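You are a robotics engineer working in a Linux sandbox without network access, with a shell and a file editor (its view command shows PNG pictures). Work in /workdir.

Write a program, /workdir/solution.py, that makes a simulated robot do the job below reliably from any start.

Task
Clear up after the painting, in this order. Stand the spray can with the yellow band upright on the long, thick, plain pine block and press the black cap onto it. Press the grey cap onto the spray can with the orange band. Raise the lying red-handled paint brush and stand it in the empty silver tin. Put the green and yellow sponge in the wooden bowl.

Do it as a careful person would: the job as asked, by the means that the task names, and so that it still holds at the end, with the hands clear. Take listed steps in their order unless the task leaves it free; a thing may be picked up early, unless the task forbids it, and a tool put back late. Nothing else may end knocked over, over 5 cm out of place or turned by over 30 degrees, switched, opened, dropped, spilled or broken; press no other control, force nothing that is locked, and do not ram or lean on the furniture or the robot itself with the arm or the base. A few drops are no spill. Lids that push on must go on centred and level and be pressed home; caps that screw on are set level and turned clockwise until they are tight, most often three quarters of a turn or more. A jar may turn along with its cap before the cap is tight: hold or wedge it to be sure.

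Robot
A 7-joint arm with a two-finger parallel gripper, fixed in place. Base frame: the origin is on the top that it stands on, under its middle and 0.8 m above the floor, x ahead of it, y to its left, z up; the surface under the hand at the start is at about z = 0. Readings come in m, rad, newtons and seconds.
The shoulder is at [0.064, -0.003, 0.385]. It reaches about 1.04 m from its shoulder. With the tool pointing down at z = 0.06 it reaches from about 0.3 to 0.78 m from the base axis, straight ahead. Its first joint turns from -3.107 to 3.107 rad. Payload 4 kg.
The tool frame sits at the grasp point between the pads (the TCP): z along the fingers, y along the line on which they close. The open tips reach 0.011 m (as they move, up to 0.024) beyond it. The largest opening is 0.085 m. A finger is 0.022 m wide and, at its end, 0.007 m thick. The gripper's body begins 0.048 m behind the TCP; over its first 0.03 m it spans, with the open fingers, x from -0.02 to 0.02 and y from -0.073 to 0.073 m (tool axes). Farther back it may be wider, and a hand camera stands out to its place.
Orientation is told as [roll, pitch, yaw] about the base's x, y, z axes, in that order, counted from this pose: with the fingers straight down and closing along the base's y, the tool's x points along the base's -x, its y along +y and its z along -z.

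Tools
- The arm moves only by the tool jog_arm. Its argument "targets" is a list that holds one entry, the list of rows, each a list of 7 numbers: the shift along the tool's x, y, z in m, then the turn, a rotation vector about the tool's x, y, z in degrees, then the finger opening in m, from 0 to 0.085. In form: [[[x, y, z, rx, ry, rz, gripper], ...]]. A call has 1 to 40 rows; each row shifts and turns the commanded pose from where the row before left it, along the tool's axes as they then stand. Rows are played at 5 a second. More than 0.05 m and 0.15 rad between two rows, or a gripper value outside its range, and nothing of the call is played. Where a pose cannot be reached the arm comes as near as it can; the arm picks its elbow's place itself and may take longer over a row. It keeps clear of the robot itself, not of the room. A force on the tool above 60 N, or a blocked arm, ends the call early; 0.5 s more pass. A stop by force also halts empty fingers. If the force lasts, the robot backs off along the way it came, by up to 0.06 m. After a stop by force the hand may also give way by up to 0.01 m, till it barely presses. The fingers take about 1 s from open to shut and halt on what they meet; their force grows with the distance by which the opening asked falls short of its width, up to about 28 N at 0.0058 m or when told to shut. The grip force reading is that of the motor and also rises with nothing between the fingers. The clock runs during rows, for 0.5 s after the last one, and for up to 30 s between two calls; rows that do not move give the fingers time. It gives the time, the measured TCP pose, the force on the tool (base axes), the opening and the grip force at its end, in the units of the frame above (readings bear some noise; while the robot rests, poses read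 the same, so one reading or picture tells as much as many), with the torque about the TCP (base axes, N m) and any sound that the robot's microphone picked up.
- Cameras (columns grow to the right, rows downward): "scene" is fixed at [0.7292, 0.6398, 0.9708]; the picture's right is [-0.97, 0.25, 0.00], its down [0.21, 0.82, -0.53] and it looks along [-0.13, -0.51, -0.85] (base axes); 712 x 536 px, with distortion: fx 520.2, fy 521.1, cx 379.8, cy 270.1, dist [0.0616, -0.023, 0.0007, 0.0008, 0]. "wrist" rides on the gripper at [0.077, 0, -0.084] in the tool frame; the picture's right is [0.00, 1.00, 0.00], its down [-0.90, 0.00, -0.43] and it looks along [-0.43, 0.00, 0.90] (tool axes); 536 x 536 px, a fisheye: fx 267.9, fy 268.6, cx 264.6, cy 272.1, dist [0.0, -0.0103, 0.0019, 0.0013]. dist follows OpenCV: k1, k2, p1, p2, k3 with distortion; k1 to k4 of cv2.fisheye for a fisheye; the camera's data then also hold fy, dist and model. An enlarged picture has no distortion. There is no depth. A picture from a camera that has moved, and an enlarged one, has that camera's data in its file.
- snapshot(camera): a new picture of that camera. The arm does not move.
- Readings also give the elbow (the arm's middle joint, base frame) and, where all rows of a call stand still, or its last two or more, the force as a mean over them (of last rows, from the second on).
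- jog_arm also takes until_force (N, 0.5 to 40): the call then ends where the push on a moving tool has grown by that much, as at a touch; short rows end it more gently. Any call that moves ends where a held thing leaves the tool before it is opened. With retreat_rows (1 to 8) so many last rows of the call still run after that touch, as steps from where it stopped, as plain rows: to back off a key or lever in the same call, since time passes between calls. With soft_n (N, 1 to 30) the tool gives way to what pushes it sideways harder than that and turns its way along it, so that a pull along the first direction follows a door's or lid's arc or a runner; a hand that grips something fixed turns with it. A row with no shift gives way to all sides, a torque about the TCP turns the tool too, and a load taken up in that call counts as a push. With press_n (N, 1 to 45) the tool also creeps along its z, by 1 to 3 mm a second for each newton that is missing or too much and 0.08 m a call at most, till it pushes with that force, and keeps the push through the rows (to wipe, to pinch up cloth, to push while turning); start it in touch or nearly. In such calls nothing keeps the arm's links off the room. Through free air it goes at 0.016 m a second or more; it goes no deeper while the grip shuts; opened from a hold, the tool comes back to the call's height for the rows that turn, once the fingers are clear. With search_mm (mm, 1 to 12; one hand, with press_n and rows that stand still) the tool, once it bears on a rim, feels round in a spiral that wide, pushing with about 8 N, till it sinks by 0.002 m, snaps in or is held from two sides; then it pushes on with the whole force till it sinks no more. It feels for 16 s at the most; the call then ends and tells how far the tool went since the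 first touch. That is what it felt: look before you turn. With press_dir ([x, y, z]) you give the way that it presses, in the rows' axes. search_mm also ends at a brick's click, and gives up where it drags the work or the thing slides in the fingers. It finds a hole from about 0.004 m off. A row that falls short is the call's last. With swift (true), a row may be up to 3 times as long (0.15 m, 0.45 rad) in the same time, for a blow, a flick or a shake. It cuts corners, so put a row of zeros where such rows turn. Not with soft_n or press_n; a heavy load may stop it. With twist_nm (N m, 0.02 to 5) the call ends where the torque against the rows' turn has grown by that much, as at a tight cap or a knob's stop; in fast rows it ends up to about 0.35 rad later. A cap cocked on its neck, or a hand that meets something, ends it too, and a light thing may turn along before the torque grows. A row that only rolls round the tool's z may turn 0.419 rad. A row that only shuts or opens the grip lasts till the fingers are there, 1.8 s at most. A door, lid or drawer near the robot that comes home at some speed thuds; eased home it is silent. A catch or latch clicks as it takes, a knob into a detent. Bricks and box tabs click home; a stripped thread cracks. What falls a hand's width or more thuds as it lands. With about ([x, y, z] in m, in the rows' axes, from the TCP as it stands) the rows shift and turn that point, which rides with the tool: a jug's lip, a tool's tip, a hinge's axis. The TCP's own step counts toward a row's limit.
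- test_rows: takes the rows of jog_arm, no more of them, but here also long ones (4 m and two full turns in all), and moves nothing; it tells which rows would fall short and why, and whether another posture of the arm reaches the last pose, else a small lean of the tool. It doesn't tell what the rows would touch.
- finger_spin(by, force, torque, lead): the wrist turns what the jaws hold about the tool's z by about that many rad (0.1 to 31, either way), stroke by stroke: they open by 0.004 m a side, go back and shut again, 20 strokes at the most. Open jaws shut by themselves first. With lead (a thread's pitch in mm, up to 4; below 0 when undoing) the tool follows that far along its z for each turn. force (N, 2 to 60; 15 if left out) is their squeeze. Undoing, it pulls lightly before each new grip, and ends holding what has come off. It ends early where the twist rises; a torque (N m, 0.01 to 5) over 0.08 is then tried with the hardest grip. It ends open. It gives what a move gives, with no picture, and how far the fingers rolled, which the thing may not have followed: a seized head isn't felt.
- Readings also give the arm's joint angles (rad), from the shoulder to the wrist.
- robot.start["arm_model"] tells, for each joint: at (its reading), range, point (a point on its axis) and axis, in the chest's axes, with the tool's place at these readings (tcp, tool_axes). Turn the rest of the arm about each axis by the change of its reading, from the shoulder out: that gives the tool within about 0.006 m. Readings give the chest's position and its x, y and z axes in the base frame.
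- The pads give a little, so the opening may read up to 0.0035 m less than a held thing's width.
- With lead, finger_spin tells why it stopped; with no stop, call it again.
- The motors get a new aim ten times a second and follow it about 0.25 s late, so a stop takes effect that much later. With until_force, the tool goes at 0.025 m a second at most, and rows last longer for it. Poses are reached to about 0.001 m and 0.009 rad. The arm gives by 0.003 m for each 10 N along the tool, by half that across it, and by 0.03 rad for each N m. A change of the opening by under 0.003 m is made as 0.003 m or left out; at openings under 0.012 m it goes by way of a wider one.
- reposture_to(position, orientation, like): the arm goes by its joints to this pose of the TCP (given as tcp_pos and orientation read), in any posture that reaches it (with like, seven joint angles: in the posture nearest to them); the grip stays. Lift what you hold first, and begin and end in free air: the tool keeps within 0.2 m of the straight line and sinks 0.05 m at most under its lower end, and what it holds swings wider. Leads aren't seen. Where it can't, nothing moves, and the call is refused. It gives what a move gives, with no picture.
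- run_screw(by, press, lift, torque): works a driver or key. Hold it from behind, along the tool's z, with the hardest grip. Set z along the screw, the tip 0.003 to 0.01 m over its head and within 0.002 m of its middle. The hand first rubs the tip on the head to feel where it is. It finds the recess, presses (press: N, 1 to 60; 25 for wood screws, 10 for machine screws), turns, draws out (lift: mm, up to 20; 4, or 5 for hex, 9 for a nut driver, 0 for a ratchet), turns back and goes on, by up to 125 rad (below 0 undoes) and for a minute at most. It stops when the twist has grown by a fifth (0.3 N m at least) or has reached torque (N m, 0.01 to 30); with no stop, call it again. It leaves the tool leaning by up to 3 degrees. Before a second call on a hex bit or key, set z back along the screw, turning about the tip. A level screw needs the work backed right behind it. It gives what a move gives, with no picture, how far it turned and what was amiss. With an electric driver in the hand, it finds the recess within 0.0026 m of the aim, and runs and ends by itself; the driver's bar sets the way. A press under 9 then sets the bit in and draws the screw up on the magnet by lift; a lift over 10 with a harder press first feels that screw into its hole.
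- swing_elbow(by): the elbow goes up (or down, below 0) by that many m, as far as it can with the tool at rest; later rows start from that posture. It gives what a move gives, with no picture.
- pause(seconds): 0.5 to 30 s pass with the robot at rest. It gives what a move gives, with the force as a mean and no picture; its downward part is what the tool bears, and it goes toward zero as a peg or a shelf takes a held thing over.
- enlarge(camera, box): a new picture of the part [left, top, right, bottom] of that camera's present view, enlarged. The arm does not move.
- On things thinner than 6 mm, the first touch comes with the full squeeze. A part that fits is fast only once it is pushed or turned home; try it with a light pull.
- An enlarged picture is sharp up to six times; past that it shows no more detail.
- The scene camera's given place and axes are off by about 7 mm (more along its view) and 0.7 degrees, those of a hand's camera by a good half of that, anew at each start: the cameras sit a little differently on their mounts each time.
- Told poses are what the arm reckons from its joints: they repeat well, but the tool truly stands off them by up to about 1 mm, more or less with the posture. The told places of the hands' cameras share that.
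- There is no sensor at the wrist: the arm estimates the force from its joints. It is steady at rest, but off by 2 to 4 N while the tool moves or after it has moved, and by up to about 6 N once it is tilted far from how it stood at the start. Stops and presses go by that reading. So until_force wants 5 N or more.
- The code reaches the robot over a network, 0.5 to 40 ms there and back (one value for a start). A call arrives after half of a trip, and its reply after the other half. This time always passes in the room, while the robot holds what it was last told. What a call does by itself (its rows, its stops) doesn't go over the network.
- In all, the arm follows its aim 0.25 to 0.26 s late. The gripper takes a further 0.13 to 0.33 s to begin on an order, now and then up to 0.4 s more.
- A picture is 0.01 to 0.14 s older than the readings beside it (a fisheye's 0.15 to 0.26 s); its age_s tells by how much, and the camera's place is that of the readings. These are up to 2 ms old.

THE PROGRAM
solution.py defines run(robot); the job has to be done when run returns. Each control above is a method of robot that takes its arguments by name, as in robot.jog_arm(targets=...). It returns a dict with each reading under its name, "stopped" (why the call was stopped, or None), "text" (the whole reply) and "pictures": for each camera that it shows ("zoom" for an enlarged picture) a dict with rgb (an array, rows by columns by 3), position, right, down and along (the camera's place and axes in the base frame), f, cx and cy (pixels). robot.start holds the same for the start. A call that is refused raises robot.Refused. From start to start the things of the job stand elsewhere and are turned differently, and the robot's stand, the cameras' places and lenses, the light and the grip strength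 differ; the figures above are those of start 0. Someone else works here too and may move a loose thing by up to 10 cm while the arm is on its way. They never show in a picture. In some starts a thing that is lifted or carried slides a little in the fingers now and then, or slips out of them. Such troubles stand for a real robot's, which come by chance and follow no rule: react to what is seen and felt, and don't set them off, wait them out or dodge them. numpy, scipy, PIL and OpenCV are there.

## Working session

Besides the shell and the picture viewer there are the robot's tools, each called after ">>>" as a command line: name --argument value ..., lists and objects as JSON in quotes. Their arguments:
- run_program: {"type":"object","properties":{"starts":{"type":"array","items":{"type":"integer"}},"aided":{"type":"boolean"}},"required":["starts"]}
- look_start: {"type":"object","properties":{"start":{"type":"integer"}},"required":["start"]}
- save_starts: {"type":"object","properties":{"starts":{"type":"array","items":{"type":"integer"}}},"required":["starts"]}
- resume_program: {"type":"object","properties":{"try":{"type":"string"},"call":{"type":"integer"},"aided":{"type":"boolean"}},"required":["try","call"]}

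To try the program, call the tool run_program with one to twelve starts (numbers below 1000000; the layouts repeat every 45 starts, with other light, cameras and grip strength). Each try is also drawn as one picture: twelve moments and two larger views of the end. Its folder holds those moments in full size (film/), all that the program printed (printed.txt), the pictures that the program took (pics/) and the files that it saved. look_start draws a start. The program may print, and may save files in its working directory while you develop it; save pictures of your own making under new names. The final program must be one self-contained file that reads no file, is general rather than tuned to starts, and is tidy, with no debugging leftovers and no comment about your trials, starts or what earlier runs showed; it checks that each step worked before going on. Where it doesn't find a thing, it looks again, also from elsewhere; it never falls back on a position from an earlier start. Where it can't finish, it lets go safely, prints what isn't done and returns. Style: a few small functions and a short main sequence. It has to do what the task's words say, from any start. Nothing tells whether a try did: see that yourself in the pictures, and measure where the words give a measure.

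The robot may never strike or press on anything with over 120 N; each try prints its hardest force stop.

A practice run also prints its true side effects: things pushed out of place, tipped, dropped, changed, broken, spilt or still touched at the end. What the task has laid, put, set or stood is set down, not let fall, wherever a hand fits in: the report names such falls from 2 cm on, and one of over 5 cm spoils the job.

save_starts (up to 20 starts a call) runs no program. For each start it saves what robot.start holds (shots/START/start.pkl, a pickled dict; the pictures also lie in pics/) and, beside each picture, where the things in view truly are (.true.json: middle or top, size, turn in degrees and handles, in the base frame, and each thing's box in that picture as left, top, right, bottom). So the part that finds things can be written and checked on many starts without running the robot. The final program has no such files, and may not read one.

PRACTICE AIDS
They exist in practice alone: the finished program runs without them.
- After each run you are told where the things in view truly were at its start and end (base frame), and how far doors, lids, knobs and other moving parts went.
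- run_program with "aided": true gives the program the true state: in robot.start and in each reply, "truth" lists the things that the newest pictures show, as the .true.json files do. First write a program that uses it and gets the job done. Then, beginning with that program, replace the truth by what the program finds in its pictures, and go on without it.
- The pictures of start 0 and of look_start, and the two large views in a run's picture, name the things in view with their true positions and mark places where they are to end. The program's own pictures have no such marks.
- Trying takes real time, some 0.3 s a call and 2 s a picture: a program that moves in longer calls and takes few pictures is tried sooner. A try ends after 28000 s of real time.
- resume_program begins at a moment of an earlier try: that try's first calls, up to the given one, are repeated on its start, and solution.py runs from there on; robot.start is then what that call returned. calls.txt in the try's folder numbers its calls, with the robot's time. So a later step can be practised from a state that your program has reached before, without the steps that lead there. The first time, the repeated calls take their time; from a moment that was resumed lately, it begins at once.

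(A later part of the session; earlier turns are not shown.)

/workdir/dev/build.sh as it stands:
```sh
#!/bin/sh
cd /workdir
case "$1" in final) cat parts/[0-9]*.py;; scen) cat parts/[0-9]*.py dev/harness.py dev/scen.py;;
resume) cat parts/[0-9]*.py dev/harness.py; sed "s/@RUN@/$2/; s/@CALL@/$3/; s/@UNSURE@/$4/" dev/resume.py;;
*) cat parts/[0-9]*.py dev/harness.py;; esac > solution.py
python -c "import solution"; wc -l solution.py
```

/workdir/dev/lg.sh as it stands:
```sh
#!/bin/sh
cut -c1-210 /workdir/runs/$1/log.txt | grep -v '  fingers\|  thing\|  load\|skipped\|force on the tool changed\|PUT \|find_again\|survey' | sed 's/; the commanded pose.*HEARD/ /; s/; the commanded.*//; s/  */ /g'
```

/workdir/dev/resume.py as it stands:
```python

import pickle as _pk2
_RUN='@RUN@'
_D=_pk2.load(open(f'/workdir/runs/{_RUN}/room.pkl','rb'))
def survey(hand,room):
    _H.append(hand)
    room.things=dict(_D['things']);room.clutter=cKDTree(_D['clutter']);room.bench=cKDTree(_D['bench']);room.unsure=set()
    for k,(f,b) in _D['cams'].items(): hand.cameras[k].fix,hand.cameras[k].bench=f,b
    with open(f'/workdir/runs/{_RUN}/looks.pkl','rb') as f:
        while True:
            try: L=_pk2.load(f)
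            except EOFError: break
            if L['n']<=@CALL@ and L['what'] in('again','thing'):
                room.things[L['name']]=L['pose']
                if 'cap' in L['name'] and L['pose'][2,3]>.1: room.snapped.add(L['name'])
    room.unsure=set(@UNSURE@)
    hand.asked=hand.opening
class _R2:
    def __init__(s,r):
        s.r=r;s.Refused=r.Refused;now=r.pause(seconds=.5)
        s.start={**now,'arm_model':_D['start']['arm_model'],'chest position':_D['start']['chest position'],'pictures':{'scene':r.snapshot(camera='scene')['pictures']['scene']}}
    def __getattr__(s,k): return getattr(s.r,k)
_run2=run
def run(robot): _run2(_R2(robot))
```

>>> resume_program --try "028_start115" --call 388 --aided true

```text
start 115: the program ran to its end; ended at 774 s after 140 calls; force stops 0; side effects: none; picture: runs/031_start115/film.png
truly, at the start (base frame, m): black spray paint can middle [0.601, 0.717, 0.089], turned -74.0 degrees; pine offcut middle [0.244, 0.279, 0.019], turned -58.0 degrees; gray primer spray can middle [0.492, 0.081, 0.089], turned 26.0 degrees; paint brush middle [0.689, 0.294, 0.008], turned -37.0 degrees; brush tin middle [0.977, 0.067, 0.055], turned -144.0 degrees; sponge middle [0.75, 0.444, 0.016]; wooden candy bowl middle [0.53, -0.064, 0.031], turned -135.0 degrees; lid middle [0.332, 0.092, 0.026], turned -135.0 degrees; lid middle [0.403, 0.007, 0.026], turned -135.0 degrees
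truly, at the end (base frame, m): black spray paint can middle [0.245, 0.28, 0.127], turned -14.0 degrees; pine offcut middle [0.244, 0.279, 0.019], turned -58.0 degrees; gray primer spray can middle [0.492, 0.081, 0.089], turned 25.0 degrees; paint brush middle [0.954, 0.066, 0.106], turned 3.0 degrees; brush tin middle [0.977, 0.067, 0.055], turned -144.0 degrees; sponge middle [0.532, -0.066, 0.04]; wooden candy bowl middle [0.535, -0.066, 0.031], turned -134.0 degrees; lid middle [0.492, 0.081, 0.173], turned -124.0 degrees; rear clamp handle middle [0.493, -0.265, 0.24], turned to -0.0 degrees (shut -288.0, open 3600.0); thin twist bit middle [0.693, -0.085, 0.058], turned -135.0 degrees; thick twist bit middle [0.721, -0.056, 0.058], turned -135.0 degrees; bit stand middle [0.707, -0.071, 0.023], turned -135.0 degrees; medium forstner bit middle [0.75, -0.028, 0.058], turned -135.0 degrees; wooden handscrew clamp middle [0.332, -0.284, 0.236], turned -135.0 degrees; large forstner bit middle [0.778, 0.0, 0.058], turned -135.0 degrees; marked pine slat middle [0.693, 0.085, 0.01], turned -135.0 degrees
truly, parts that move: marking drawer slides from 0 (shut) to 360 (open) mm: 0 at the start, 0 to 0 on the way, 0 at the end; sanding drawer slides from 0 (shut) to 360 (open) mm: 0 at the start, 0 to 0 on the way, 0 at the end; rear clamp handle turns from -288 (shut) to 3600 (open) degrees: -0 at the start, -0 to -0 on the way, -0 at the end
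```

```bash
cd /workdir; cut -c1-190 runs/031_start115/log.txt
```

```text
[0 0s p0] find_again sponge
[3 521s p2]   near sponge 0.64 err [-0.5  0.6 -2. ] [0. 1. 0.]
[7 526s p4]   near sponge 0.64 err [ 0.8  0.8 -2. ] [0. 1. 0.]
[7 526s p4] found sponge 0.61/0.60/0.54 shown 1.0/1.0 err [ 0.8  0.8 -2. ] [0. 1. 0.]
[7 526s p4] DRAW [-0.05 -0.05 -0.  ]
[10 562s p4]   fingers 0.04 0.04 0.1
[14 563s p6]   thing sponge 0.59/0.61/0.50 shown 0.9/1.0 err [ 0.1  1.  -2. ]
[18 567s p8]   thing sponge 0.55/0.53/0.51 shown 0.8/1.0 err [ 0.6  0.6 -2. ]
[22 570s p10]   thing sponge 0.49/0.40/0.49 shown 0.7/1.0 err [ 1.   0.6 -2. ]
[25 582s p10] find_again sponge
[28 583s p12]   near sponge 0.71 err [0.1 0.7 0. ] [ 0.  0. -1.]
[28 583s p12] found sponge 0.71/0.79/0.55 shown 1.0/1.0 err [0.1 0.7 0. ] [ 0.  0. -1.]
[28 583s p12] TAKE sponge grip [13] 0.35 [ 0.49  1.38  0.    0.65 -0.27  1.05 -1.78] [0.   0.   0.13]
[36 624s p14]   thing sponge 0.72/0.78/0.56 shown 1.0/1.0 err [0.  0.6 0. ]
[40 628s p16]   thing sponge 0.69/0.74/0.56 shown 1.0/1.0 err [-0.1  1.3  0. ]
[44 631s p18]   thing sponge 0.66/0.72/0.53 shown 1.0/0.9 err [-0.   0.7  0. ]
[48 635s p20]   thing sponge 0.60/0.64/0.45 shown 1.0/0.7 err [-0.9  1.3  0. ]
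[49 638s p20]   fingers 0.045 0.0465 6.3
[53 640s p22]   load sponge 0.49/0.51/0.40 shown 0.7/0.7 err [ 0.4 -1.   0.8] slid [2. 5.] 0.01 0.046 5.8
[53 640s p22] BRING sponge None 3.8 [0.469 0.373 0.052]
[61 663s p24]   load sponge 0.51/0.51/0.07 shown 0.7/0.0 err [-0.1  0.5  1.6] slid [2. 5.] 0.01 0.046 5.4
[62 665s p24] PUT sponge None 3.8 [ 1.23  1.63  0.    0.74  1.01  1.72 -2.49] [0.  0.  0.1]
[66 667s p26]   load sponge 0.53/0.54/0.36 shown 0.7/0.3 err [-0.9  0.5  1.1] slid [2. 5.] 0.01 0.046 5.5
[70 671s p28]   load sponge 0.54/0.55/0.39 shown 0.7/0.3 err [-0.1  0.4  1.4] slid [2. 5.] 0.01 0.046 5.4
[71 676s p28] let go [0.4692 0.3738 0.0487] [0.4 1.1 3.1] 0.0465 [0.4701 0.3727 0.0424]
[75 683s p28] find_again sponge
[78 684s p30]   near sponge 0.69 err [ 1.  0. -2.] [-1.  0.  0.]
[78 684s p30] found sponge 0.66/0.66/0.07 shown 0.9/0.0 err [ 1.  0. -2.] [-1.  0.  0.]
[78 684s p30] TAKE sponge grip [6] 0.47 [ 0.3   1.26  0.    1.17 -0.78  1.24 -0.68] [0.   0.   0.13]
[88 714s p32]   thing sponge 0.54/0.58/0.42 shown 1.0/1.0 err [-2.1  4.3 -2. ]
[92 716s p34]   thing sponge 0.55/0.57/0.44 shown 1.0/1.0 err [-1.3  3.5 -2. ]
[96 720s p36]   thing sponge 0.51/0.42/0.55 shown 1.0/1.0 err [ 0.4 -1.3 -2. ]
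[100 722s p38]   thing sponge 0.49/0.38/0.54 shown 1.0/1.0 err [ 0.3 -0.6 -2. ]
[104 726s p40]   thing sponge 0.46/0.31/0.54 shown 1.0/1.0 err [ 0.7 -1.  -2. ]
[108 731s p42]   thing sponge 0.49/0.32/0.55 shown 1.0/1.0 err [ 0.4 -1.4 -2. ]
[109 734s p42]   fingers 0.045 0.0473 5.7
[113 736s p44]   load sponge 0.50/0.35/0.50 shown 0.8/0.8 err [-0.  -0.1  2.4] slid [-6.  4.] 0.06 0.0467 5.3
[113 736s p44] BRING sponge bowl 1.24 [ 0.522 -0.061  0.064]
[119 745s p46]   load sponge 0.41/0.33/0.36 shown 0.8/0.8 err [-1.8 -1.3  1.1] slid [-7.  4.] 0.12 0.0467 4.6
[119 745s p46]   thing bowl 0.46/0.07/0.46 shown 0.0/0.6 err [ 0.2 -1.  -1. ]
[122 751s p46] PUT sponge bowl 1.24 [ 0.01  0.87  0.    2.18 -0.66 -0.36  0.13] [0.   0.   0.13]
[126 753s p48]   load sponge 0.47/0.57/0.29 shown 0.8/0.7 err [-1.1  1.1  1.3] slid [-7.  4.] 0.12 0.0467 4.6
[126 753s p48]   thing bowl 0.47/0.27/0.41 shown 0.1/0.6 err [ 0.2 -1.  -1. ]
[130 757s p50]   load sponge 0.47/0.54/0.32 shown 0.8/0.6 err [-1.8  1.1  1.8] slid [-7.  4.] 0.12 0.0467 5.0
[130 757s p50]   thing bowl 0.41/0.37/0.33 shown 0.2/0.5 err [ 0.2 -1.  -1. ]
[131 766s p50] let go [ 0.5225 -0.0606  0.0581] [-0.3  2.4  0.5] 0.0473 [ 0.5289 -0.0644  0.0198]
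[135 773s p50] find_again sponge
[138 774s p52]   near sponge 0.58 err [0.1 0.4 3.3] [0.08 0.05 1.  ]
[138 774s p52] found sponge 0.59/0.75/0.35 shown 1.0/1.0 err [0.1 0.4 3.3] [0.08 0.05 1.  ]
[138 774s p52] end cpu 167
```

```bash
cd /workdir; dev/build.sh
```

```text
1659 solution.py
```

>>> run_program --starts '[120,121,122,123,124,125,126,127]' --aided true

```text
start 120: the program ran to its end; ended at 2137 s after 1192 calls; force stops 0; side effects: none; picture: runs/032_start120/film.png
truly, at the start (base frame, m): black spray paint can middle [0.487, 0.53, 0.089], turned 116.0 degrees; pine offcut middle [0.232, 0.219, 0.019], turned -150.0 degrees; gray primer spray can middle [0.513, -0.041, 0.089], turned -36.0 degrees; paint brush middle [0.569, 0.288, 0.008], turned 68.0 degrees; brush tin middle [1.048, 0.058, 0.055], turned -71.0 degrees; sponge middle [0.776, 0.379, 0.016]; wooden candy bowl middle [0.437, -0.188, 0.031], turned 13.0 degrees; lid middle [0.332, 0.092, 0.026], turned -135.0 degrees
truly, at the end (base frame, m): black spray paint can middle [0.234, 0.219, 0.127], turned -154.0 degrees; pine offcut middle [0.232, 0.219, 0.019], turned -150.0 degrees; gray primer spray can middle [0.512, -0.044, 0.089], turned -36.0 degrees; paint brush middle [1.071, 0.059, 0.106], turned -178.0 degrees; brush tin middle [1.048, 0.058, 0.055], turned -71.0 degrees; sponge middle [0.518, 0.439, 0.016]; wooden candy bowl middle [0.437, -0.188, 0.031], turned 13.0 degrees; sanding block middle [0.827, 0.544, 0.015], turned -125.0 degrees; sanding drawer middle [0.379, 0.239, -0.142], slid to 0.0 (shut 0.0, open 0.36); lid middle [0.234, 0.219, 0.211], turned -105.0 degrees; marked pine slat middle [0.693, 0.085, 0.01], turned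 -135.0 degrees; felt polishing block middle [0.919, 0.467, 0.014], turned -120.0 degrees; wax tin lid middle [0.94, 0.346, 0.025], turned -135.0 degrees; wax tin middle [0.94, 0.346, 0.013], turned -135.0 degrees
truly, parts that move: paint cupboard door turns from 0 (shut) to 110 (open) degrees: 0 at the start, 0 to 0 on the way, 0 at the end; rear clamp handle turns from -288 (shut) to 3600 (open) degrees: -0 at the start, -0 to -0 on the way, -0 at the end; front clamp handle turns from -288 (shut) to 3600 (open) degrees: -0 at the start, -0 to -0 on the way, -0 at the end; handscrew jaw slides from -4 (shut) to 50 (open) mm: -0 at the start, -0 to -0 on the way, -0 at the end; shop light switch turns from -25 (shut) to 25 (open) degrees: 25 at the start, 25 to 25 on the way, 25 at the end; chuck sleeve turns from 0 (shut) to 120 (open) degrees: 0 at the start, 0 to 0 on the way, 0 at the end; sanding drawer slides from 0 (shut) to 360 (open) mm: 0 at the start, 0 to 0 on the way, 0 at the end
brush: things have moved
not done: sponge to bowl

start 121: the program ran to its end; ended at 470 s after 363 calls; force stops 0; side effects: none; picture: runs/032_start121/film.png
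truly, at the start (base frame, m): black spray paint can middle [0.412, 0.476, 0.089], turned -148.0 degrees; pine offcut middle [0.238, 0.327, 0.019], turned -134.0 degrees; gray primer spray can middle [0.421, 0.08, 0.089], turned 153.0 degrees; paint brush middle [0.492, 0.238, 0.008], turned 137.0 degrees; brush tin middle [1.032, 0.02, 0.055], turned 109.0 degrees; sponge middle [0.548, 0.373, 0.016]; wooden candy bowl middle [0.524, -0.067, 0.031], turned -129.0 degrees
truly, at the end (base frame, m): black spray paint can middle [0.237, 0.329, 0.127], turned -86.0 degrees; pine offcut middle [0.238, 0.327, 0.019], turned -134.0 degrees; gray primer spray can middle [0.422, 0.077, 0.089], turned 153.0 degrees; paint brush middle [1.008, 0.019, 0.106], turned 1.0 degrees; brush tin middle [1.032, 0.019, 0.055], turned 108.0 degrees; sponge middle [0.523, -0.068, 0.037]; wooden candy bowl middle [0.524, -0.067, 0.031], turned -129.0 degrees; lid middle [0.422, 0.077, 0.173], turned -119.0 degrees; thin twist bit middle [0.658, -0.12, 0.058], turned -135.0 degrees; thick twist bit middle [0.686, -0.092, 0.058], turned -135.0 degrees; medium forstner bit middle [0.714, -0.064, 0.058], turned -135.0 degrees; bit stand middle [0.672, -0.106, 0.023], turned -135.0 degrees; large forstner bit middle [0.742, -0.035, 0.058], turned -135.0 degrees; rear clamp handle middle [0.458, -0.3, 0.24], turned to -0.0 degrees (shut -288.0, open 3600.0); marked pine slat middle [0.658, 0.049, 0.01], turned -135.0 degrees; wooden handscrew clamp middle [0.297, -0.319, 0.236], turned -135.0 degrees
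truly, parts that move: paint cupboard door turns from 0 (shut) to 110 (open) degrees: 0 at the start, 0 to 0 on the way, 0 at the end; rear clamp handle turns from -288 (shut) to 3600 (open) degrees: -0 at the start, -0 to -0 on the way, -0 at the end; front clamp handle turns from -288 (shut) to 3600 (open) degrees: -0 at the start, -0 to -0 on the way, -0 at the end; handscrew jaw slides from -4 (shut) to 50 (open) mm: -0 at the start, -0 to -0 on the way, -0 at the end; shop light switch turns from -25 (shut) to 25 (open) degrees: 25 at the start, 25 to 25 on the way, 25 at the end; sanding drawer slides from 0 (shut) to 360 (open) mm: 0 at the start, 0 to 0 on the way, 0 at the end

start 122: the program crashed; ended at 110 s after 52 calls; force stops 4, the hardest at 84 N; side effects: pressed on the robot itself with the arm or base; picture: runs/032_start122/film.png
truly, at the start (base frame, m): black spray paint can middle [0.672, 0.433, 0.089], turned 123.0 degrees; pine offcut middle [0.394, 0.406, 0.019], turned 117.0 degrees; gray primer spray can middle [0.544, 0.228, 0.089], turned -167.0 degrees; paint brush middle [0.7, 0.332, 0.008], turned -135.0 degrees; brush tin middle [1.054, 0.11, 0.055], turned 71.0 degrees; sponge middle [0.749, 0.6, 0.016]; wooden candy bowl middle [0.518, -0.141, 0.031], turned 24.0 degrees; front clamp handle middle [0.275, -0.06, 0.24], turned to -0.0 degrees (shut -288.0, open 3600.0); handscrew jaw middle [0.341, -0.146, 0.236], slid to -0.0 (shut -0.004, open 0.05); wood shavings middle [0.322, -0.169, 0.264], turned -131.0 degrees; wooden handscrew clamp middle [0.403, -0.213, 0.236], turned -135.0 degrees; wood shavings middle [0.338, -0.184, 0.265], turned -129.0 degrees; rear clamp handle middle [0.564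, -0.194, 0.24], turned to -0.0 degrees (shut -288.0, open 3600.0); wood shavings middle [0.412, -0.232, 0.264], turned -128.0 degrees; wood shavings middle [0.311, -0.193, 0.265], turned -116.0 degrees; wood shavings middle [0.292, -0.212, 0.264], turned -131.0 degrees
truly, at the end (base frame, m): black spray paint can middle [0.672, 0.433, 0.089], turned 123.0 degrees; pine offcut middle [0.394, 0.406, 0.019], turned 117.0 degrees; gray primer spray can middle [0.544, 0.228, 0.089], turned -167.0 degrees; paint brush middle [0.7, 0.332, 0.008], turned -135.0 degrees; brush tin middle [1.054, 0.11, 0.055], turned 71.0 degrees; sponge middle [0.749, 0.6, 0.016]; wooden candy bowl middle [0.518, -0.141, 0.031], turned 24.0 degrees; front clamp handle middle [0.275, -0.06, 0.24], turned to -0.0 degrees (shut -288.0, open 3600.0)
truly, parts that move: front clamp handle turns from -288 (shut) to 3600 (open) degrees: -0 at the start, -0 to -0 on the way, -0 at the end; handscrew jaw slides from -4 (shut) to 50 (open) mm: -0 at the start, -0 to -0 on the way, -0 at the end; rear clamp handle turns from -288 (shut) to 3600 (open) degrees: -0 at the start, -0 to -0 on the way, -0 at the end
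one
  return _methods._mean(a, axis=axis, dtype=dtype,
  ret = um.true_divide(
Traceback (most recent call last):
  File "solution.py", line 1659, in run
    _run(_S);_S.log('end',f'cpu {_tm.process_time():.0f}')
    ~~~~^^^^
  File "solution.py", line 1575, in run
    survey(hand, room)
    ~~~~~~^^^^^^^^^^^^
  File "solution.py", line 1613, in g
    r=f(*a,**k)
  File "solution.py", line 1186, in survey
    remap()
    ~~~~~^^
  File "solution.py", line 1167, in remap
    room.map(np.vstack([clutter_points(room, view, cloud) for view, cloud in zip(views, clouds)]))
    ~~~~~~~~^^^^^^^^^^^^^^^^^^^^^^^^^^^^^^^^^^^^^^^^^^^^^^^^^^^^^^^^^^^^^^^^^^^^^^^^^^^^^^^^^^^^^^
  File "solution.py", line 784, in map
    self.clutter = cKDTree(np.vstack([stand_points(self.arm), solids(points)]))
                                                              ~~~~~~^^^^^^^^
  File "solution.py", line 712, in solids
    tops = np.c_[cells.real * 0.008, cells.imag * 0.008, ndimage.median(low[:, 2], labels, np.arange(len(cells)))]
                                                         ~~~~~~~~~~~~~~^^^^^^^^^^^^^^^^^^^^^^^^^^^^^^^^^^^^^^^^^^
ValueError: zero-size array to reduction operation minimum which has no identity

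start 123: the program ran to its end; ended at 577 s after 420 calls; force stops 0; side effects: none; picture: runs/032_start123/film.png
truly, at the start (base frame, m): black spray paint can middle [0.711, 0.68, 0.089], turned -141.0 degrees; pine offcut middle [0.2, 0.214, 0.019], turned -62.0 degrees; gray primer spray can middle [0.505, 0.117, 0.089], turned -88.0 degrees; paint brush middle [0.63, 0.25, 0.008], turned 135.0 degrees; brush tin middle [1.076, 0.088, 0.055], turned -93.0 degrees; sponge middle [0.668, 0.36, 0.016]; wooden candy bowl middle [0.485, -0.132, 0.031], turned -22.0 degrees
truly, at the end (base frame, m): black spray paint can middle [0.199, 0.213, 0.127], turned -42.0 degrees; pine offcut middle [0.2, 0.214, 0.019], turned -62.0 degrees; gray primer spray can middle [0.505, 0.118, 0.089], turned -88.0 degrees; paint brush middle [1.052, 0.088, 0.106], turned 0.0 degrees; brush tin middle [1.076, 0.088, 0.055], turned -93.0 degrees; sponge middle [0.485, -0.131, 0.038]; wooden candy bowl middle [0.486, -0.13, 0.031], turned -22.0 degrees; lid middle [0.505, 0.118, 0.173], turned -120.0 degrees; front clamp handle middle [0.24, -0.096, 0.24], turned to -0.0 degrees (shut -288.0, open 3600.0); handscrew jaw middle [0.306, -0.181, 0.236], slid to -0.0 (shut -0.004, open 0.05); wooden handscrew clamp middle [0.368, -0.248, 0.236], turned -135.0 degrees; rear clamp handle middle [0.528, -0.229, 0.24], turned to -0.0 degrees (shut -288.0, open 3600.0); wood shavings middle [0.287, -0.205, 0.264], turned -131.0 degrees; wood shavings middle [0.303, -0.22, 0.265], turned -129.0 degrees; wood shavings middle [0.377, -0.267, 0.264], turned -128.0 degrees; wood shavings middle [0.276, -0.229, 0.265], turned -116.0 degrees
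truly, parts that move: paint cupboard door turns from 0 (shut) to 110 (open) degrees: 0 at the start, 0 to 0 on the way, 0 at the end; front clamp handle turns from -288 (shut) to 3600 (open) degrees: -0 at the start, -0 to -0 on the way, -0 at the end; handscrew jaw slides from -4 (shut) to 50 (open) mm: -0 at the start, -0 to -0 on the way, -0 at the end; shop light switch turns from -25 (shut) to 25 (open) degrees: 25 at the start, 25 to 25 on the way, 25 at the end; rear clamp handle turns from -288 (shut) to 3600 (open) degrees: -0 at the start, -0 to -0 on the way, -0 at the end; chuck sleeve turns from 0 (shut) to 120 (open) degrees: 0 at the start, 0 to 0 on the way, 0 at the end; marking drawer slides from 0 (shut) to 360 (open) mm: 0 at the start, 0 to 0 on the way, 0 at the end; sanding drawer slides from 0 (shut) to 360 (open) mm: 0 at the start, 0 to 0 on the way, 0 at the end

start 124: the program ran to its end; ended at 589 s after 455 calls; force stops 0; side effects: none; picture: runs/032_start124/film.png
truly, at the start (base frame, m): black spray paint can middle [0.632, 0.699, 0.089], turned -103.0 degrees; pine offcut middle [0.474, 0.332, 0.019], turned -133.0 degrees; gray primer spray can middle [0.505, 0.122, 0.089], turned -124.0 degrees; paint brush middle [0.654, 0.264, 0.008], turned 156.0 degrees; brush tin middle [0.948, 0.108, 0.055], turned -140.0 degrees; sponge middle [0.788, 0.34, 0.016]; wooden candy bowl middle [0.402, -0.209, 0.031], turned -8.0 degrees
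truly, at the end (base frame, m): black spray paint can middle [0.474, 0.33, 0.127], turned -151.0 degrees; pine offcut middle [0.474, 0.332, 0.019], turned -133.0 degrees; gray primer spray can middle [0.507, 0.121, 0.089], turned -124.0 degrees; paint brush middle [0.97, 0.114, 0.106], turned -167.0 degrees; brush tin middle [0.948, 0.109, 0.055], turned -140.0 degrees; sponge middle [0.402, -0.21, 0.039]; wooden candy bowl middle [0.403, -0.208, 0.031], turned -7.0 degrees; rear clamp handle middle [0.458, -0.3, 0.24], turned to -0.0 degrees (shut -288.0, open 3600.0); wooden handscrew clamp middle [0.297, -0.319, 0.236], turned -135.0 degrees; thin twist bit middle [0.658, -0.12, 0.058], turned -135.0 degrees; handscrew jaw middle [0.235, -0.252, 0.236], slid to -0.0 (shut -0.004, open 0.05); lid middle [0.507, 0.121, 0.173], turned -115.0 degrees; thick twist bit middle [0.686, -0.092, 0.058], turned -135.0 degrees; bit stand middle [0.672, -0.106, 0.023], turned -135.0 degrees; front clamp handle middle [0.169, -0.166, 0.24], turned to -0.0 degrees (shut -288.0, open 3600.0); medium forstner bit middle [0.714, -0.064, 0.058], turned -135.0 degrees
truly, parts that move: paint cupboard door turns from 0 (shut) to 110 (open) degrees: 0 at the start, 0 to 0 on the way, 0 at the end; shop light switch turns from -25 (shut) to 25 (open) degrees: 25 at the start, 25 to 25 on the way, 25 at the end; front clamp handle turns from -288 (shut) to 3600 (open) degrees: -0 at the start, -0 to -0 on the way, -0 at the end; rear clamp handle turns from -288 (shut) to 3600 (open) degrees: -0 at the start, -0 to -0 on the way, -0 at the end; handscrew jaw slides from -4 (shut) to 50 (open) mm: -0 at the start, -0 to -0 on the way, -0 at the end; chuck sleeve turns from 0 (shut) to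 120 (open) degrees: 0 at the start, 0 to 0 on the way, 0 at the end; depth stop dial turns from 0 (shut) to 180 (open) degrees: 0 at the start, 0 to 0 on the way, 0 at the end; marking drawer slides from 0 (shut) to 360 (open) mm: 0 at the start, 0 to 0 on the way, 0 at the end
brush: things have moved

start 125: the program ran to its end; ended at 2065 s after 1177 calls; force stops 0; side effects: none; picture: runs/032_start125/film.png
truly, at the start (base frame, m): black spray paint can middle [0.546, 0.423, 0.089], turned -91.0 degrees; pine offcut middle [0.328, 0.372, 0.019], turned 40.0 degrees; gray primer spray can middle [0.498, 0.055, 0.089], turned -63.0 degrees; paint brush middle [0.554, 0.198, 0.008], turned -48.0 degrees; brush tin middle [0.822, 0.168, 0.055], turned 60.0 degrees; sponge middle [0.71, 0.357, 0.016]; wooden candy bowl middle [0.363, -0.157, 0.031], turned 28.0 degrees; lid middle [0.332, 0.092, 0.026], turned -135.0 degrees
truly, at the end (base frame, m): black spray paint can middle [0.33, 0.372, 0.127], turned -36.0 degrees; pine offcut middle [0.328, 0.372, 0.019], turned 40.0 degrees; gray primer spray can middle [0.497, 0.054, 0.089], turned -63.0 degrees; paint brush middle [0.822, 0.168, 0.114], turned -1.0 degrees; brush tin middle [0.822, 0.168, 0.055], turned 60.0 degrees; sponge middle [0.599, 0.279, 0.016]; wooden candy bowl middle [0.363, -0.157, 0.031], turned 28.0 degrees; marked pine slat middle [0.693, 0.085, 0.01], turned -135.0 degrees; lid middle [0.497, 0.054, 0.173], turned -116.0 degrees; lid middle [0.33, 0.372, 0.211], turned -90.0 degrees; paint cup middle [0.905, 0.226, 0.03], turned -135.0 degrees; large forstner bit middle [0.778, 0.0, 0.058], turned -135.0 degrees; medium forstner bit middle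 [0.75, -0.028, 0.058], turned -135.0 degrees; sanding drawer middle [0.378, 0.24, -0.142], slid to 0.0 (shut 0.0, open 0.36); wax tin lid middle [0.94, 0.347, 0.025], turned -135.0 degrees; thick twist bit middle [0.721, -0.056, 0.058], turned -135.0 degrees
truly, parts that move: front clamp handle turns from -288 (shut) to 3600 (open) degrees: -0 at the start, -0 to -0 on the way, -0 at the end; rear clamp handle turns from -288 (shut) to 3600 (open) degrees: -0 at the start, -0 to -0 on the way, -0 at the end; handscrew jaw slides from -4 (shut) to 50 (open) mm: -0 at the start, -0 to -0 on the way, -0 at the end; shop light switch turns from -25 (shut) to 25 (open) degrees: 25 at the start, 25 to 25 on the way, 25 at the end; paint cupboard door turns from 0 (shut) to 110 (open) degrees: 0 at the start, 0 to 0 on the way, 0 at the end; chuck sleeve turns from 0 (shut) to 120 (open) degrees: 0 at the start, 0 to 0 on the way, 0 at the end; drill spindle turns from 0 (shut) to 360 (open) degrees: 0 at the start, 0 to 0 on the way, 0 at the end; depth stop dial turns from 0 (shut) to 180 (open) degrees: 0 at the start, 0 to 0 on the way, 0 at the end
not done: sponge to bowl

start 126: the program ran to its end; ended at 535 s after 404 calls; force stops 0; side effects: none; picture: runs/032_start126/film.png
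truly, at the start (base frame, m): black spray paint can middle [0.687, 0.357, 0.089], turned -39.0 degrees; pine offcut middle [0.284, 0.348, 0.019], turned 51.0 degrees; gray primer spray can middle [0.392, 0.242, 0.089], turned -161.0 degrees; paint brush middle [0.507, 0.364, 0.008], turned -33.0 degrees; brush tin middle [0.923, 0.096, 0.055], turned -151.0 degrees; sponge middle [0.795, 0.414, 0.016]; wooden candy bowl middle [0.491, -0.177, 0.031], turned 101.0 degrees; lid middle [0.368, 0.127, 0.026], turned -135.0 degrees; front clamp handle middle [0.24, -0.096, 0.24], turned to -0.0 degrees (shut -288.0, open 3600.0)
truly, at the end (base frame, m): black spray paint can middle [0.287, 0.349, 0.127], turned 42.0 degrees; pine offcut middle [0.284, 0.348, 0.019], turned 51.0 degrees; gray primer spray can middle [0.394, 0.243, 0.089], turned -160.0 degrees; paint brush middle [0.899, 0.096, 0.106], turned -1.0 degrees; brush tin middle [0.923, 0.096, 0.055], turned -151.0 degrees; sponge middle [0.494, -0.177, 0.037]; wooden candy bowl middle [0.494, -0.176, 0.031], turned 102.0 degrees; thin twist bit middle [0.728, -0.05, 0.058], turned -135.0 degrees; thick twist bit middle [0.757, -0.021, 0.058], turned -135.0 degrees; bit stand middle [0.742, -0.035, 0.023], turned -135.0 degrees; rear clamp handle middle [0.528, -0.229, 0.24], turned to -0.0 degrees (shut -288.0, open 3600.0); medium forstner bit middle [0.785, 0.007, 0.058], turned -135.0 degrees; large forstner bit middle [0.813, 0.035, 0.058], turned -135.0 degrees; marked pine slat middle [0.728, 0.12, 0.01], turned -135.0 degrees; wooden handscrew clamp middle [0.368, -0.248, 0.236], turned -135.0 degrees; spare battery pack middle [0.813, -0.247, 0.031], turned -115.0 degrees
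truly, parts that move: front clamp handle turns from -288 (shut) to 3600 (open) degrees: -0 at the start, -0 to -0 on the way, -0 at the end; paint cupboard door turns from 0 (shut) to 110 (open) degrees: 0 at the start, 0 to 0 on the way, 0 at the end; rear clamp handle turns from -288 (shut) to 3600 (open) degrees: -0 at the start, -0 to -0 on the way, -0 at the end; handscrew jaw slides from -4 (shut) to 50 (open) mm: -0 at the start, -0 to -0 on the way, -0 at the end; shop light switch turns from -25 (shut) to 25 (open) degrees: 25 at the start, 25 to 25 on the way, 25 at the end; chuck sleeve turns from 0 (shut) to 120 (open) degrees: 0 at the start, 0 to 0 on the way, 0 at the end; drill spindle turns from 0 (shut) to 360 (open) degrees: 0 at the start, 0 to 0 on the way, 0 at the end; drill power switch turns from -22 (shut) to 22 (open) degrees: -22 at the start, -22 to -22 on the way, -22 at the end

start 127: the program ran to its end; ended at 544 s after 430 calls; force stops 0; side effects: none; picture: runs/032_start127/film.png
truly, at the start (base frame, m): black spray paint can middle [0.651, 0.578, 0.089], turned -170.0 degrees; pine offcut middle [0.316, 0.281, 0.019], turned -89.0 degrees; gray primer spray can middle [0.504, 0.34, 0.089], turned 12.0 degrees; paint brush middle [0.585, 0.45, 0.008], turned -21.0 degrees; brush tin middle [1.057, 0.03, 0.055], turned 62.0 degrees; sponge middle [0.8, 0.319, 0.016]; wooden candy bowl middle [0.52, -0.124, 0.031], turned 115.0 degrees; lid middle [0.368, 0.127, 0.026], turned -135.0 degrees
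truly, at the end (base frame, m): black spray paint can middle [0.315, 0.282, 0.127], turned -108.0 degrees; pine offcut middle [0.316, 0.281, 0.019], turned -89.0 degrees; gray primer spray can middle [0.504, 0.339, 0.089], turned 13.0 degrees; paint brush middle [1.08, 0.032, 0.106], turned -177.0 degrees; brush tin middle [1.056, 0.03, 0.055], turned 62.0 degrees; sponge middle [0.519, -0.127, 0.04]; wooden candy bowl middle [0.52, -0.124, 0.031], turned 115.0 degrees; rear clamp handle middle [0.528, -0.229, 0.24], turned to -0.0 degrees (shut -288.0, open 3600.0); thin twist bit middle [0.728, -0.05, 0.058], turned -135.0 degrees; thick twist bit middle [0.757, -0.021, 0.058], turned -135.0 degrees; bit stand middle [0.742, -0.035, 0.023], turned -135.0 degrees; medium forstner bit middle [0.785, 0.007, 0.058], turned -135.0 degrees; wooden handscrew clamp middle [0.368, -0.248, 0.236], turned -135.0 degrees; large forstner bit middle [0.813, 0.035, 0.058], turned -135.0 degrees; handscrew jaw middle [0.306, -0.181, 0.236], slid to -0.0 (shut -0.004, open 0.05); marked pine slat middle [0.728, 0.12, 0.01], turned -135.0 degrees
truly, parts that move: paint cupboard door turns from 0 (shut) to 110 (open) degrees: 0 at the start, 0 to 0 on the way, 0 at the end; front clamp handle turns from -288 (shut) to 3600 (open) degrees: -0 at the start, -0 to -0 on the way, -0 at the end; handscrew jaw slides from -4 (shut) to 50 (open) mm: -0 at the start, -0 to -0 on the way, -0 at the end; rear clamp handle turns from -288 (shut) to 3600 (open) degrees: -0 at the start, -0 to -0 on the way, -0 at the end; shop light switch turns from -25 (shut) to 25 (open) degrees: 25 at the start, 25 to 25 on the way, 25 at the end; marking drawer slides from 0 (shut) to 360 (open) mm: 0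 at the start, 0 to 0 on the way, 0 at the end; sanding drawer slides from 0 (shut) to 360 (open) mm: 0 at the start, 0 to 0 on the way, 0 at the end
```

```bash
cd /workdir; cut -c1-330 runs/032_start122/log.txt; head -30 runs/032_start122/calls.txt | tr '\n' ';'; echo; dev/lg.sh 032_start120 | sed -n '/near brush/,$p' | head -30;  dev/lg.sh 032_start125 | sed -n '/near brush/,$p' | head -20
```

```text
[0 0s p0] >> tucking in: no clear way for the arm
[0 0s p0] RECOVER [0.46  0.008 0.379]
[1 9s p0] skipped station [0.44 0.11 0.5 ]
[2 25s p0] REFUSED reposture_to [-1.56 -0.22 -0.9   1.67 -1.15  0.53 -1.28] it found no way there; nothing moved
[3 27s p0] jog_arm STOP stopped in row 7: the arm was blocked (hand on something outside); the commanded pose is now the measured one HEARD None [-12.7   5.6   0.4] [ 0.5873 -0.1192  0.7149] 0.0844
[3 27s p0] >> looking round: stopped in row 7: the arm was blocked (hand on something outside); the commanded pose is now the measured one
[3 27s p0] RECOVER [ 0.587 -0.119  0.715]
[6 37s p0] reposture_to STOP the arm was blocked (hand on something outside); the commanded pose is now the measured one HEARD None [-10.5   7.6   3.1] [ 0.6062 -0.1     0.6787] 0.0844
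[6 37s p0] >> looking round: the arm was blocked (hand on something outside); the commanded pose is now the measured one
[6 37s p0] RECOVER [ 0.606 -0.1    0.679]
[8 43s p0] skipped station [0.57 0.17 0.49]
[10 56s p0] reposture_to STOP the arm was blocked (hand on something outside); the commanded pose is now the measured one HEARD None [-9.3 37.4  3.4] [ 0.5678 -0.161   0.797 ] 0.0816
[10 56s p0] >> looking round: the arm was blocked (hand on something outside); the commanded pose is now the measured one
[10 56s p0] RECOVER [ 0.568 -0.161  0.797]
[13 62s p0] reposture_to STOP the arm was blocked (upper arm on the robot's body); the commanded pose is now the measured one HEARD None [-10.4   8.7  -3.9] [ 0.5541 -0.1713  0.7819] 0.0816
[13 62s p0] >> looking round: the arm was blocked (upper arm on the robot's body); the commanded pose is now the measured one
[13 62s p0] RECOVER [ 0.554 -0.171  0.782]
[17 69s p0] reposture_to STOP the force on the tool passed its limit at 79 N (the readings are from after the stop); the commanded pose is now the measured one HEARD None [-5.   2.6 -1.6] [ 0.5545 -0.1659  0.8616] 0.086
[17 69s p0] >> looking round: the force on the tool passed its limit at 79 N (the readings are from after the stop); the commanded pose is now the measured one
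[17 69s p0] RECOVER [ 0.554 -0.166  0.862]
[20 73s p0] reposture_to STOP the force on the tool passed its limit at 84 N (the readings are from after the stop); the commanded pose is now the measured one HEARD None [-7.6  3.4  0.3] [ 0.5626 -0.1581  0.8616] 0.086
[20 73s p0] >> looking round: the force on the tool passed its limit at 84 N (the readings are from after the stop); the commanded pose is now the measured one
[20 73s p0] RECOVER [ 0.563 -0.158  0.862]
[23 78s p0] reposture_to STOP the force on the tool passed its limit at 73 N (the readings are from after the stop); the commanded pose is now the measured one HEARD None [-11.9   6.1   1.3] [ 0.6166 -0.1174  0.8076] 0.0864
[23 78s p0] >> looking round: the force on the tool passed its limit at 73 N (the readings are from after the stop); the commanded pose is now the measured one
[23 78s p0] RECOVER [ 0.617 -0.117  0.808]
[27 85s p0] reposture_to STOP the force on the tool passed its limit at 73 N (the readings are from after the stop); the commanded pose is now the measured one HEARD None [ 0.1  0.5 -0.4] [ 0.6469 -0.059   0.7593] 0.086
[27 85s p0] >> looking round: the force on the tool passed its limit at 73 N (the readings are from after the stop); the commanded pose is now the measured one
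[27 85s p0] RECOVER [ 0.647 -0.059  0.759]
1 8.9 s pause;2 24.6 s reposture_to;3 27.1 s jog_arm;4 28.6 s pause;5 33.6 s jog_arm;6 37.1 s reposture_to;7 38.7 s pause;8 42.8 s jog_arm;9 52.8 s reposture_to;10 55.9 s reposture_to;11 57.5 s pause;12 58.8 s jog_arm;13 61.9 s reposture_to;14 63.5 s pause;15 65.2 s jog_arm;16 67.3 s reposture_to;17 68.9 s reposture_to;18 70.5 s pause;19 71.6 s jog_arm;20 73.1 s reposture_to;21 74.6 s pause;22 75.6 s jog_arm;23 77.8 s reposture_to;24 79.3 s pause;25 82.0 s jog_arm;26 84.3 s reposture_to;27 85.4 s reposture_to;28 86.9 s pause;29 87.6 s jog_arm;30 90.1 s reposture_to;
[340 474s p113] near brush 0.58 err [1.5 0.4 3. ] [-0.91 -0.02 -0.4 ]
[340 474s p113] found brush 0.59/0.61/0.49 shown 1.0/1.0 err [1.5 0.4 3. ] [-0.91 -0.02 -0.4 ]
[340 474s p113] TAKE sponge grip [0] 0.4 [ 0.59 1.34 0. 0.85 0.46 0.56 -0.86] [0. 0. 0.13]
[365 530s p123] BRING sponge None 0.78 [0.509 0.43 0.032]
[387 562s p131] let go [0.5098 0.4305 0.0324] [-0.9 0.3 2.7] 0.0462 [0.5209 0.441 0.0006]
[394 569s p133] near sponge 0.69 err [ 1.5 1.2 -0. ] [-0. -0. 1.]
[394 569s p133] found sponge 0.66/0.72/0.53 shown 1.0/1.0 err [ 1.5 1.2 -0. ] [-0. -0. 1.]
[394 569s p133] TAKE sponge grip [4] 0.15 [ 0.76 1.2 0. 1.06 -0. 0.88 -0. ] [0. 0. 0.13]
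[418 623s p143] BRING sponge None 0.42 [0.518 0.438 0.031]
[428 643s p147] let go [0.5185 0.4387 0.0277] [-1.7 1.5 4.4] 0.0473 [ 0.5203 0.4403 -0.0034]
[435 651s p149] near sponge 0.64 err [1.1 1.6 0. ] [-0. -0. 1.]
[435 651s p149] found sponge 0.61/0.65/0.49 shown 1.0/1.0 err [1.1 1.6 0. ] [-0. -0. 1.]
[435 651s p149] TAKE sponge grip [4] 0.15 [ 0.76 1.2 0. 1.06 -0. 0.88 -0.01] [0. 0. 0.13]
[458 702s p159] BRING sponge None 0.43 [0.519 0.439 0.031]
[468 722s p163] let go [0.5199 0.4395 0.0284] [-1.2 1.4 3.3] 0.0469 [ 0.5209 0.4405 -0.0031]
[475 730s p165] near sponge 0.66 err [1.1 1.3 0. ] [-0. -0. 1.]
[475 730s p165] found sponge 0.63/0.69/0.50 shown 1.0/1.0 err [1.1 1.3 0. ] [-0. -0. 1.]
[475 730s p165] TAKE sponge grip [4] 0.15 [ 0.76 1.21 0. 1.05 -0. 0.88 -0. ] [0. 0. 0.13]
[498 781s p175] BRING sponge None 0.43 [0.519 0.439 0.031]
[508 801s p179] let go [0.519 0.4381 0.0282] [-0.9 0.7 2.7] 0.0473 [ 0.5205 0.4393 -0.0025]
[515 808s p181] near sponge 0.62 err [0.9 1. 0. ] [0. 0. 1.]
[515 808s p181] found sponge 0.59/0.60/0.50 shown 1.0/1.0 err [0.9 1. 0. ] [0. 0. 1.]
[515 808s p181] TAKE sponge grip [4] 0.15 [ 0.76 1.2 0. 1.06 -0. 0.88 -0. ] [0. 0. 0.13]
[538 859s p191] BRING sponge None 0.43 [0.519 0.439 0.031]
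[548 879s p195] let go [0.5193 0.4389 0.0282] [-0.1 -0.2 3.1] 0.0473 [ 0.5203 0.4401 -0.003 ]
[555 887s p197] near sponge 0.65 err [0.4 1.2 0. ] [ 0. -0. 1.]
[555 887s p197] found sponge 0.62/0.66/0.50 shown 1.0/1.0 err [0.4 1.2 0. ] [ 0. -0. 1.]
[555 887s p197] TAKE sponge grip [4] 0.15 [ 0.76 1.21 0. 1.05 -0. 0.88 -0. ] [0. 0. 0.13]
[578 938s p207] BRING sponge None 0.42 [0.518 0.438 0.031]
[588 958s p211] let go [0.5189 0.4374 0.0289] [-0.9 1.7 3.3] 0.0469 [ 0.5207 0.439 -0.0026]
[326 410s p107] near brush 0.56 err [0.9 1.6 0.9] [-1. -0.02 0.01]
[326 410s p107] found brush 0.57/0.41/0.59 shown 0.2/1.0 err [0.9 1.6 0.9] [-1. -0.02 0.01]
[326 410s p107] TAKE sponge grip [2] 0.47 [ 0.61 1.43 0. 0.53 0.26 1.12 -1.34] [0. 0. 0.13]
[352 471s p117] BRING sponge None 0.91 [0.592 0.281 0.031]
[373 500s p125] let go [0.5913 0.2814 0.0326] [-2.1 0.5 1. ] 0.0464 [ 0.5998 0.2802 -0.0047]
[380 508s p127] near sponge 0.69 err [0.1 0.1 0. ] [0. 0. 1.]
[380 508s p127] found sponge 0.66/0.69/0.55 shown 1.0/1.0 err [0.1 0.1 0. ] [0. 0. 1.]
[380 508s p127] TAKE sponge grip [4] 0.19 [ 0.48 1.14 0. 1.21 0. 0.78 -0.6 ] [0. 0. 0.13]
[403 560s p137] BRING sponge None 0.63 [0.599 0.279 0.031]
[413 582s p141] let go [0.5986 0.2795 0.028 ] [-0.3 -1.1 2.7] 0.0467 [ 0.6 0.2803 -0.0033]
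[420 590s p143] near sponge 0.69 err [-0.4 0.2 0. ] [ 0. -0. 1.]
[420 590s p143] found sponge 0.66/0.67/0.58 shown 1.0/1.0 err [-0.4 0.2 0. ] [ 0. -0. 1.]
[420 590s p143] TAKE sponge grip [4] 0.15 [0.48 1.15 0. 1.2 0. 0.79 0.01] [0. 0. 0.13]
[443 640s p153] BRING sponge None 0.52 [0.599 0.28 0.032]
[453 660s p157] let go [0.5997 0.28 0.0287] [-1.5 1. 3.2] 0.0467 [ 0.6006 0.2805 -0.0031]
[460 668s p159] near sponge 0.69 err [ 0.6 -0.3 -0. ] [0. 0. 1.]
[460 668s p159] found sponge 0.66/0.67/0.57 shown 1.0/1.0 err [ 0.6 -0.3 -0. ] [0. 0. 1.]
[460 668s p159] TAKE sponge grip [4] 0.15 [0.48 1.15 0. 1.2 0. 0.79 0. ] [0. 0. 0.13]
[483 718s p169] BRING sponge None 0.52 [0.599 0.279 0.032]
[493 738s p173] let go [0.5992 0.2796 0.028 ] [-0.5 0.8 3.3] 0.0467 [ 0.6007 0.2804 -0.0038]
```

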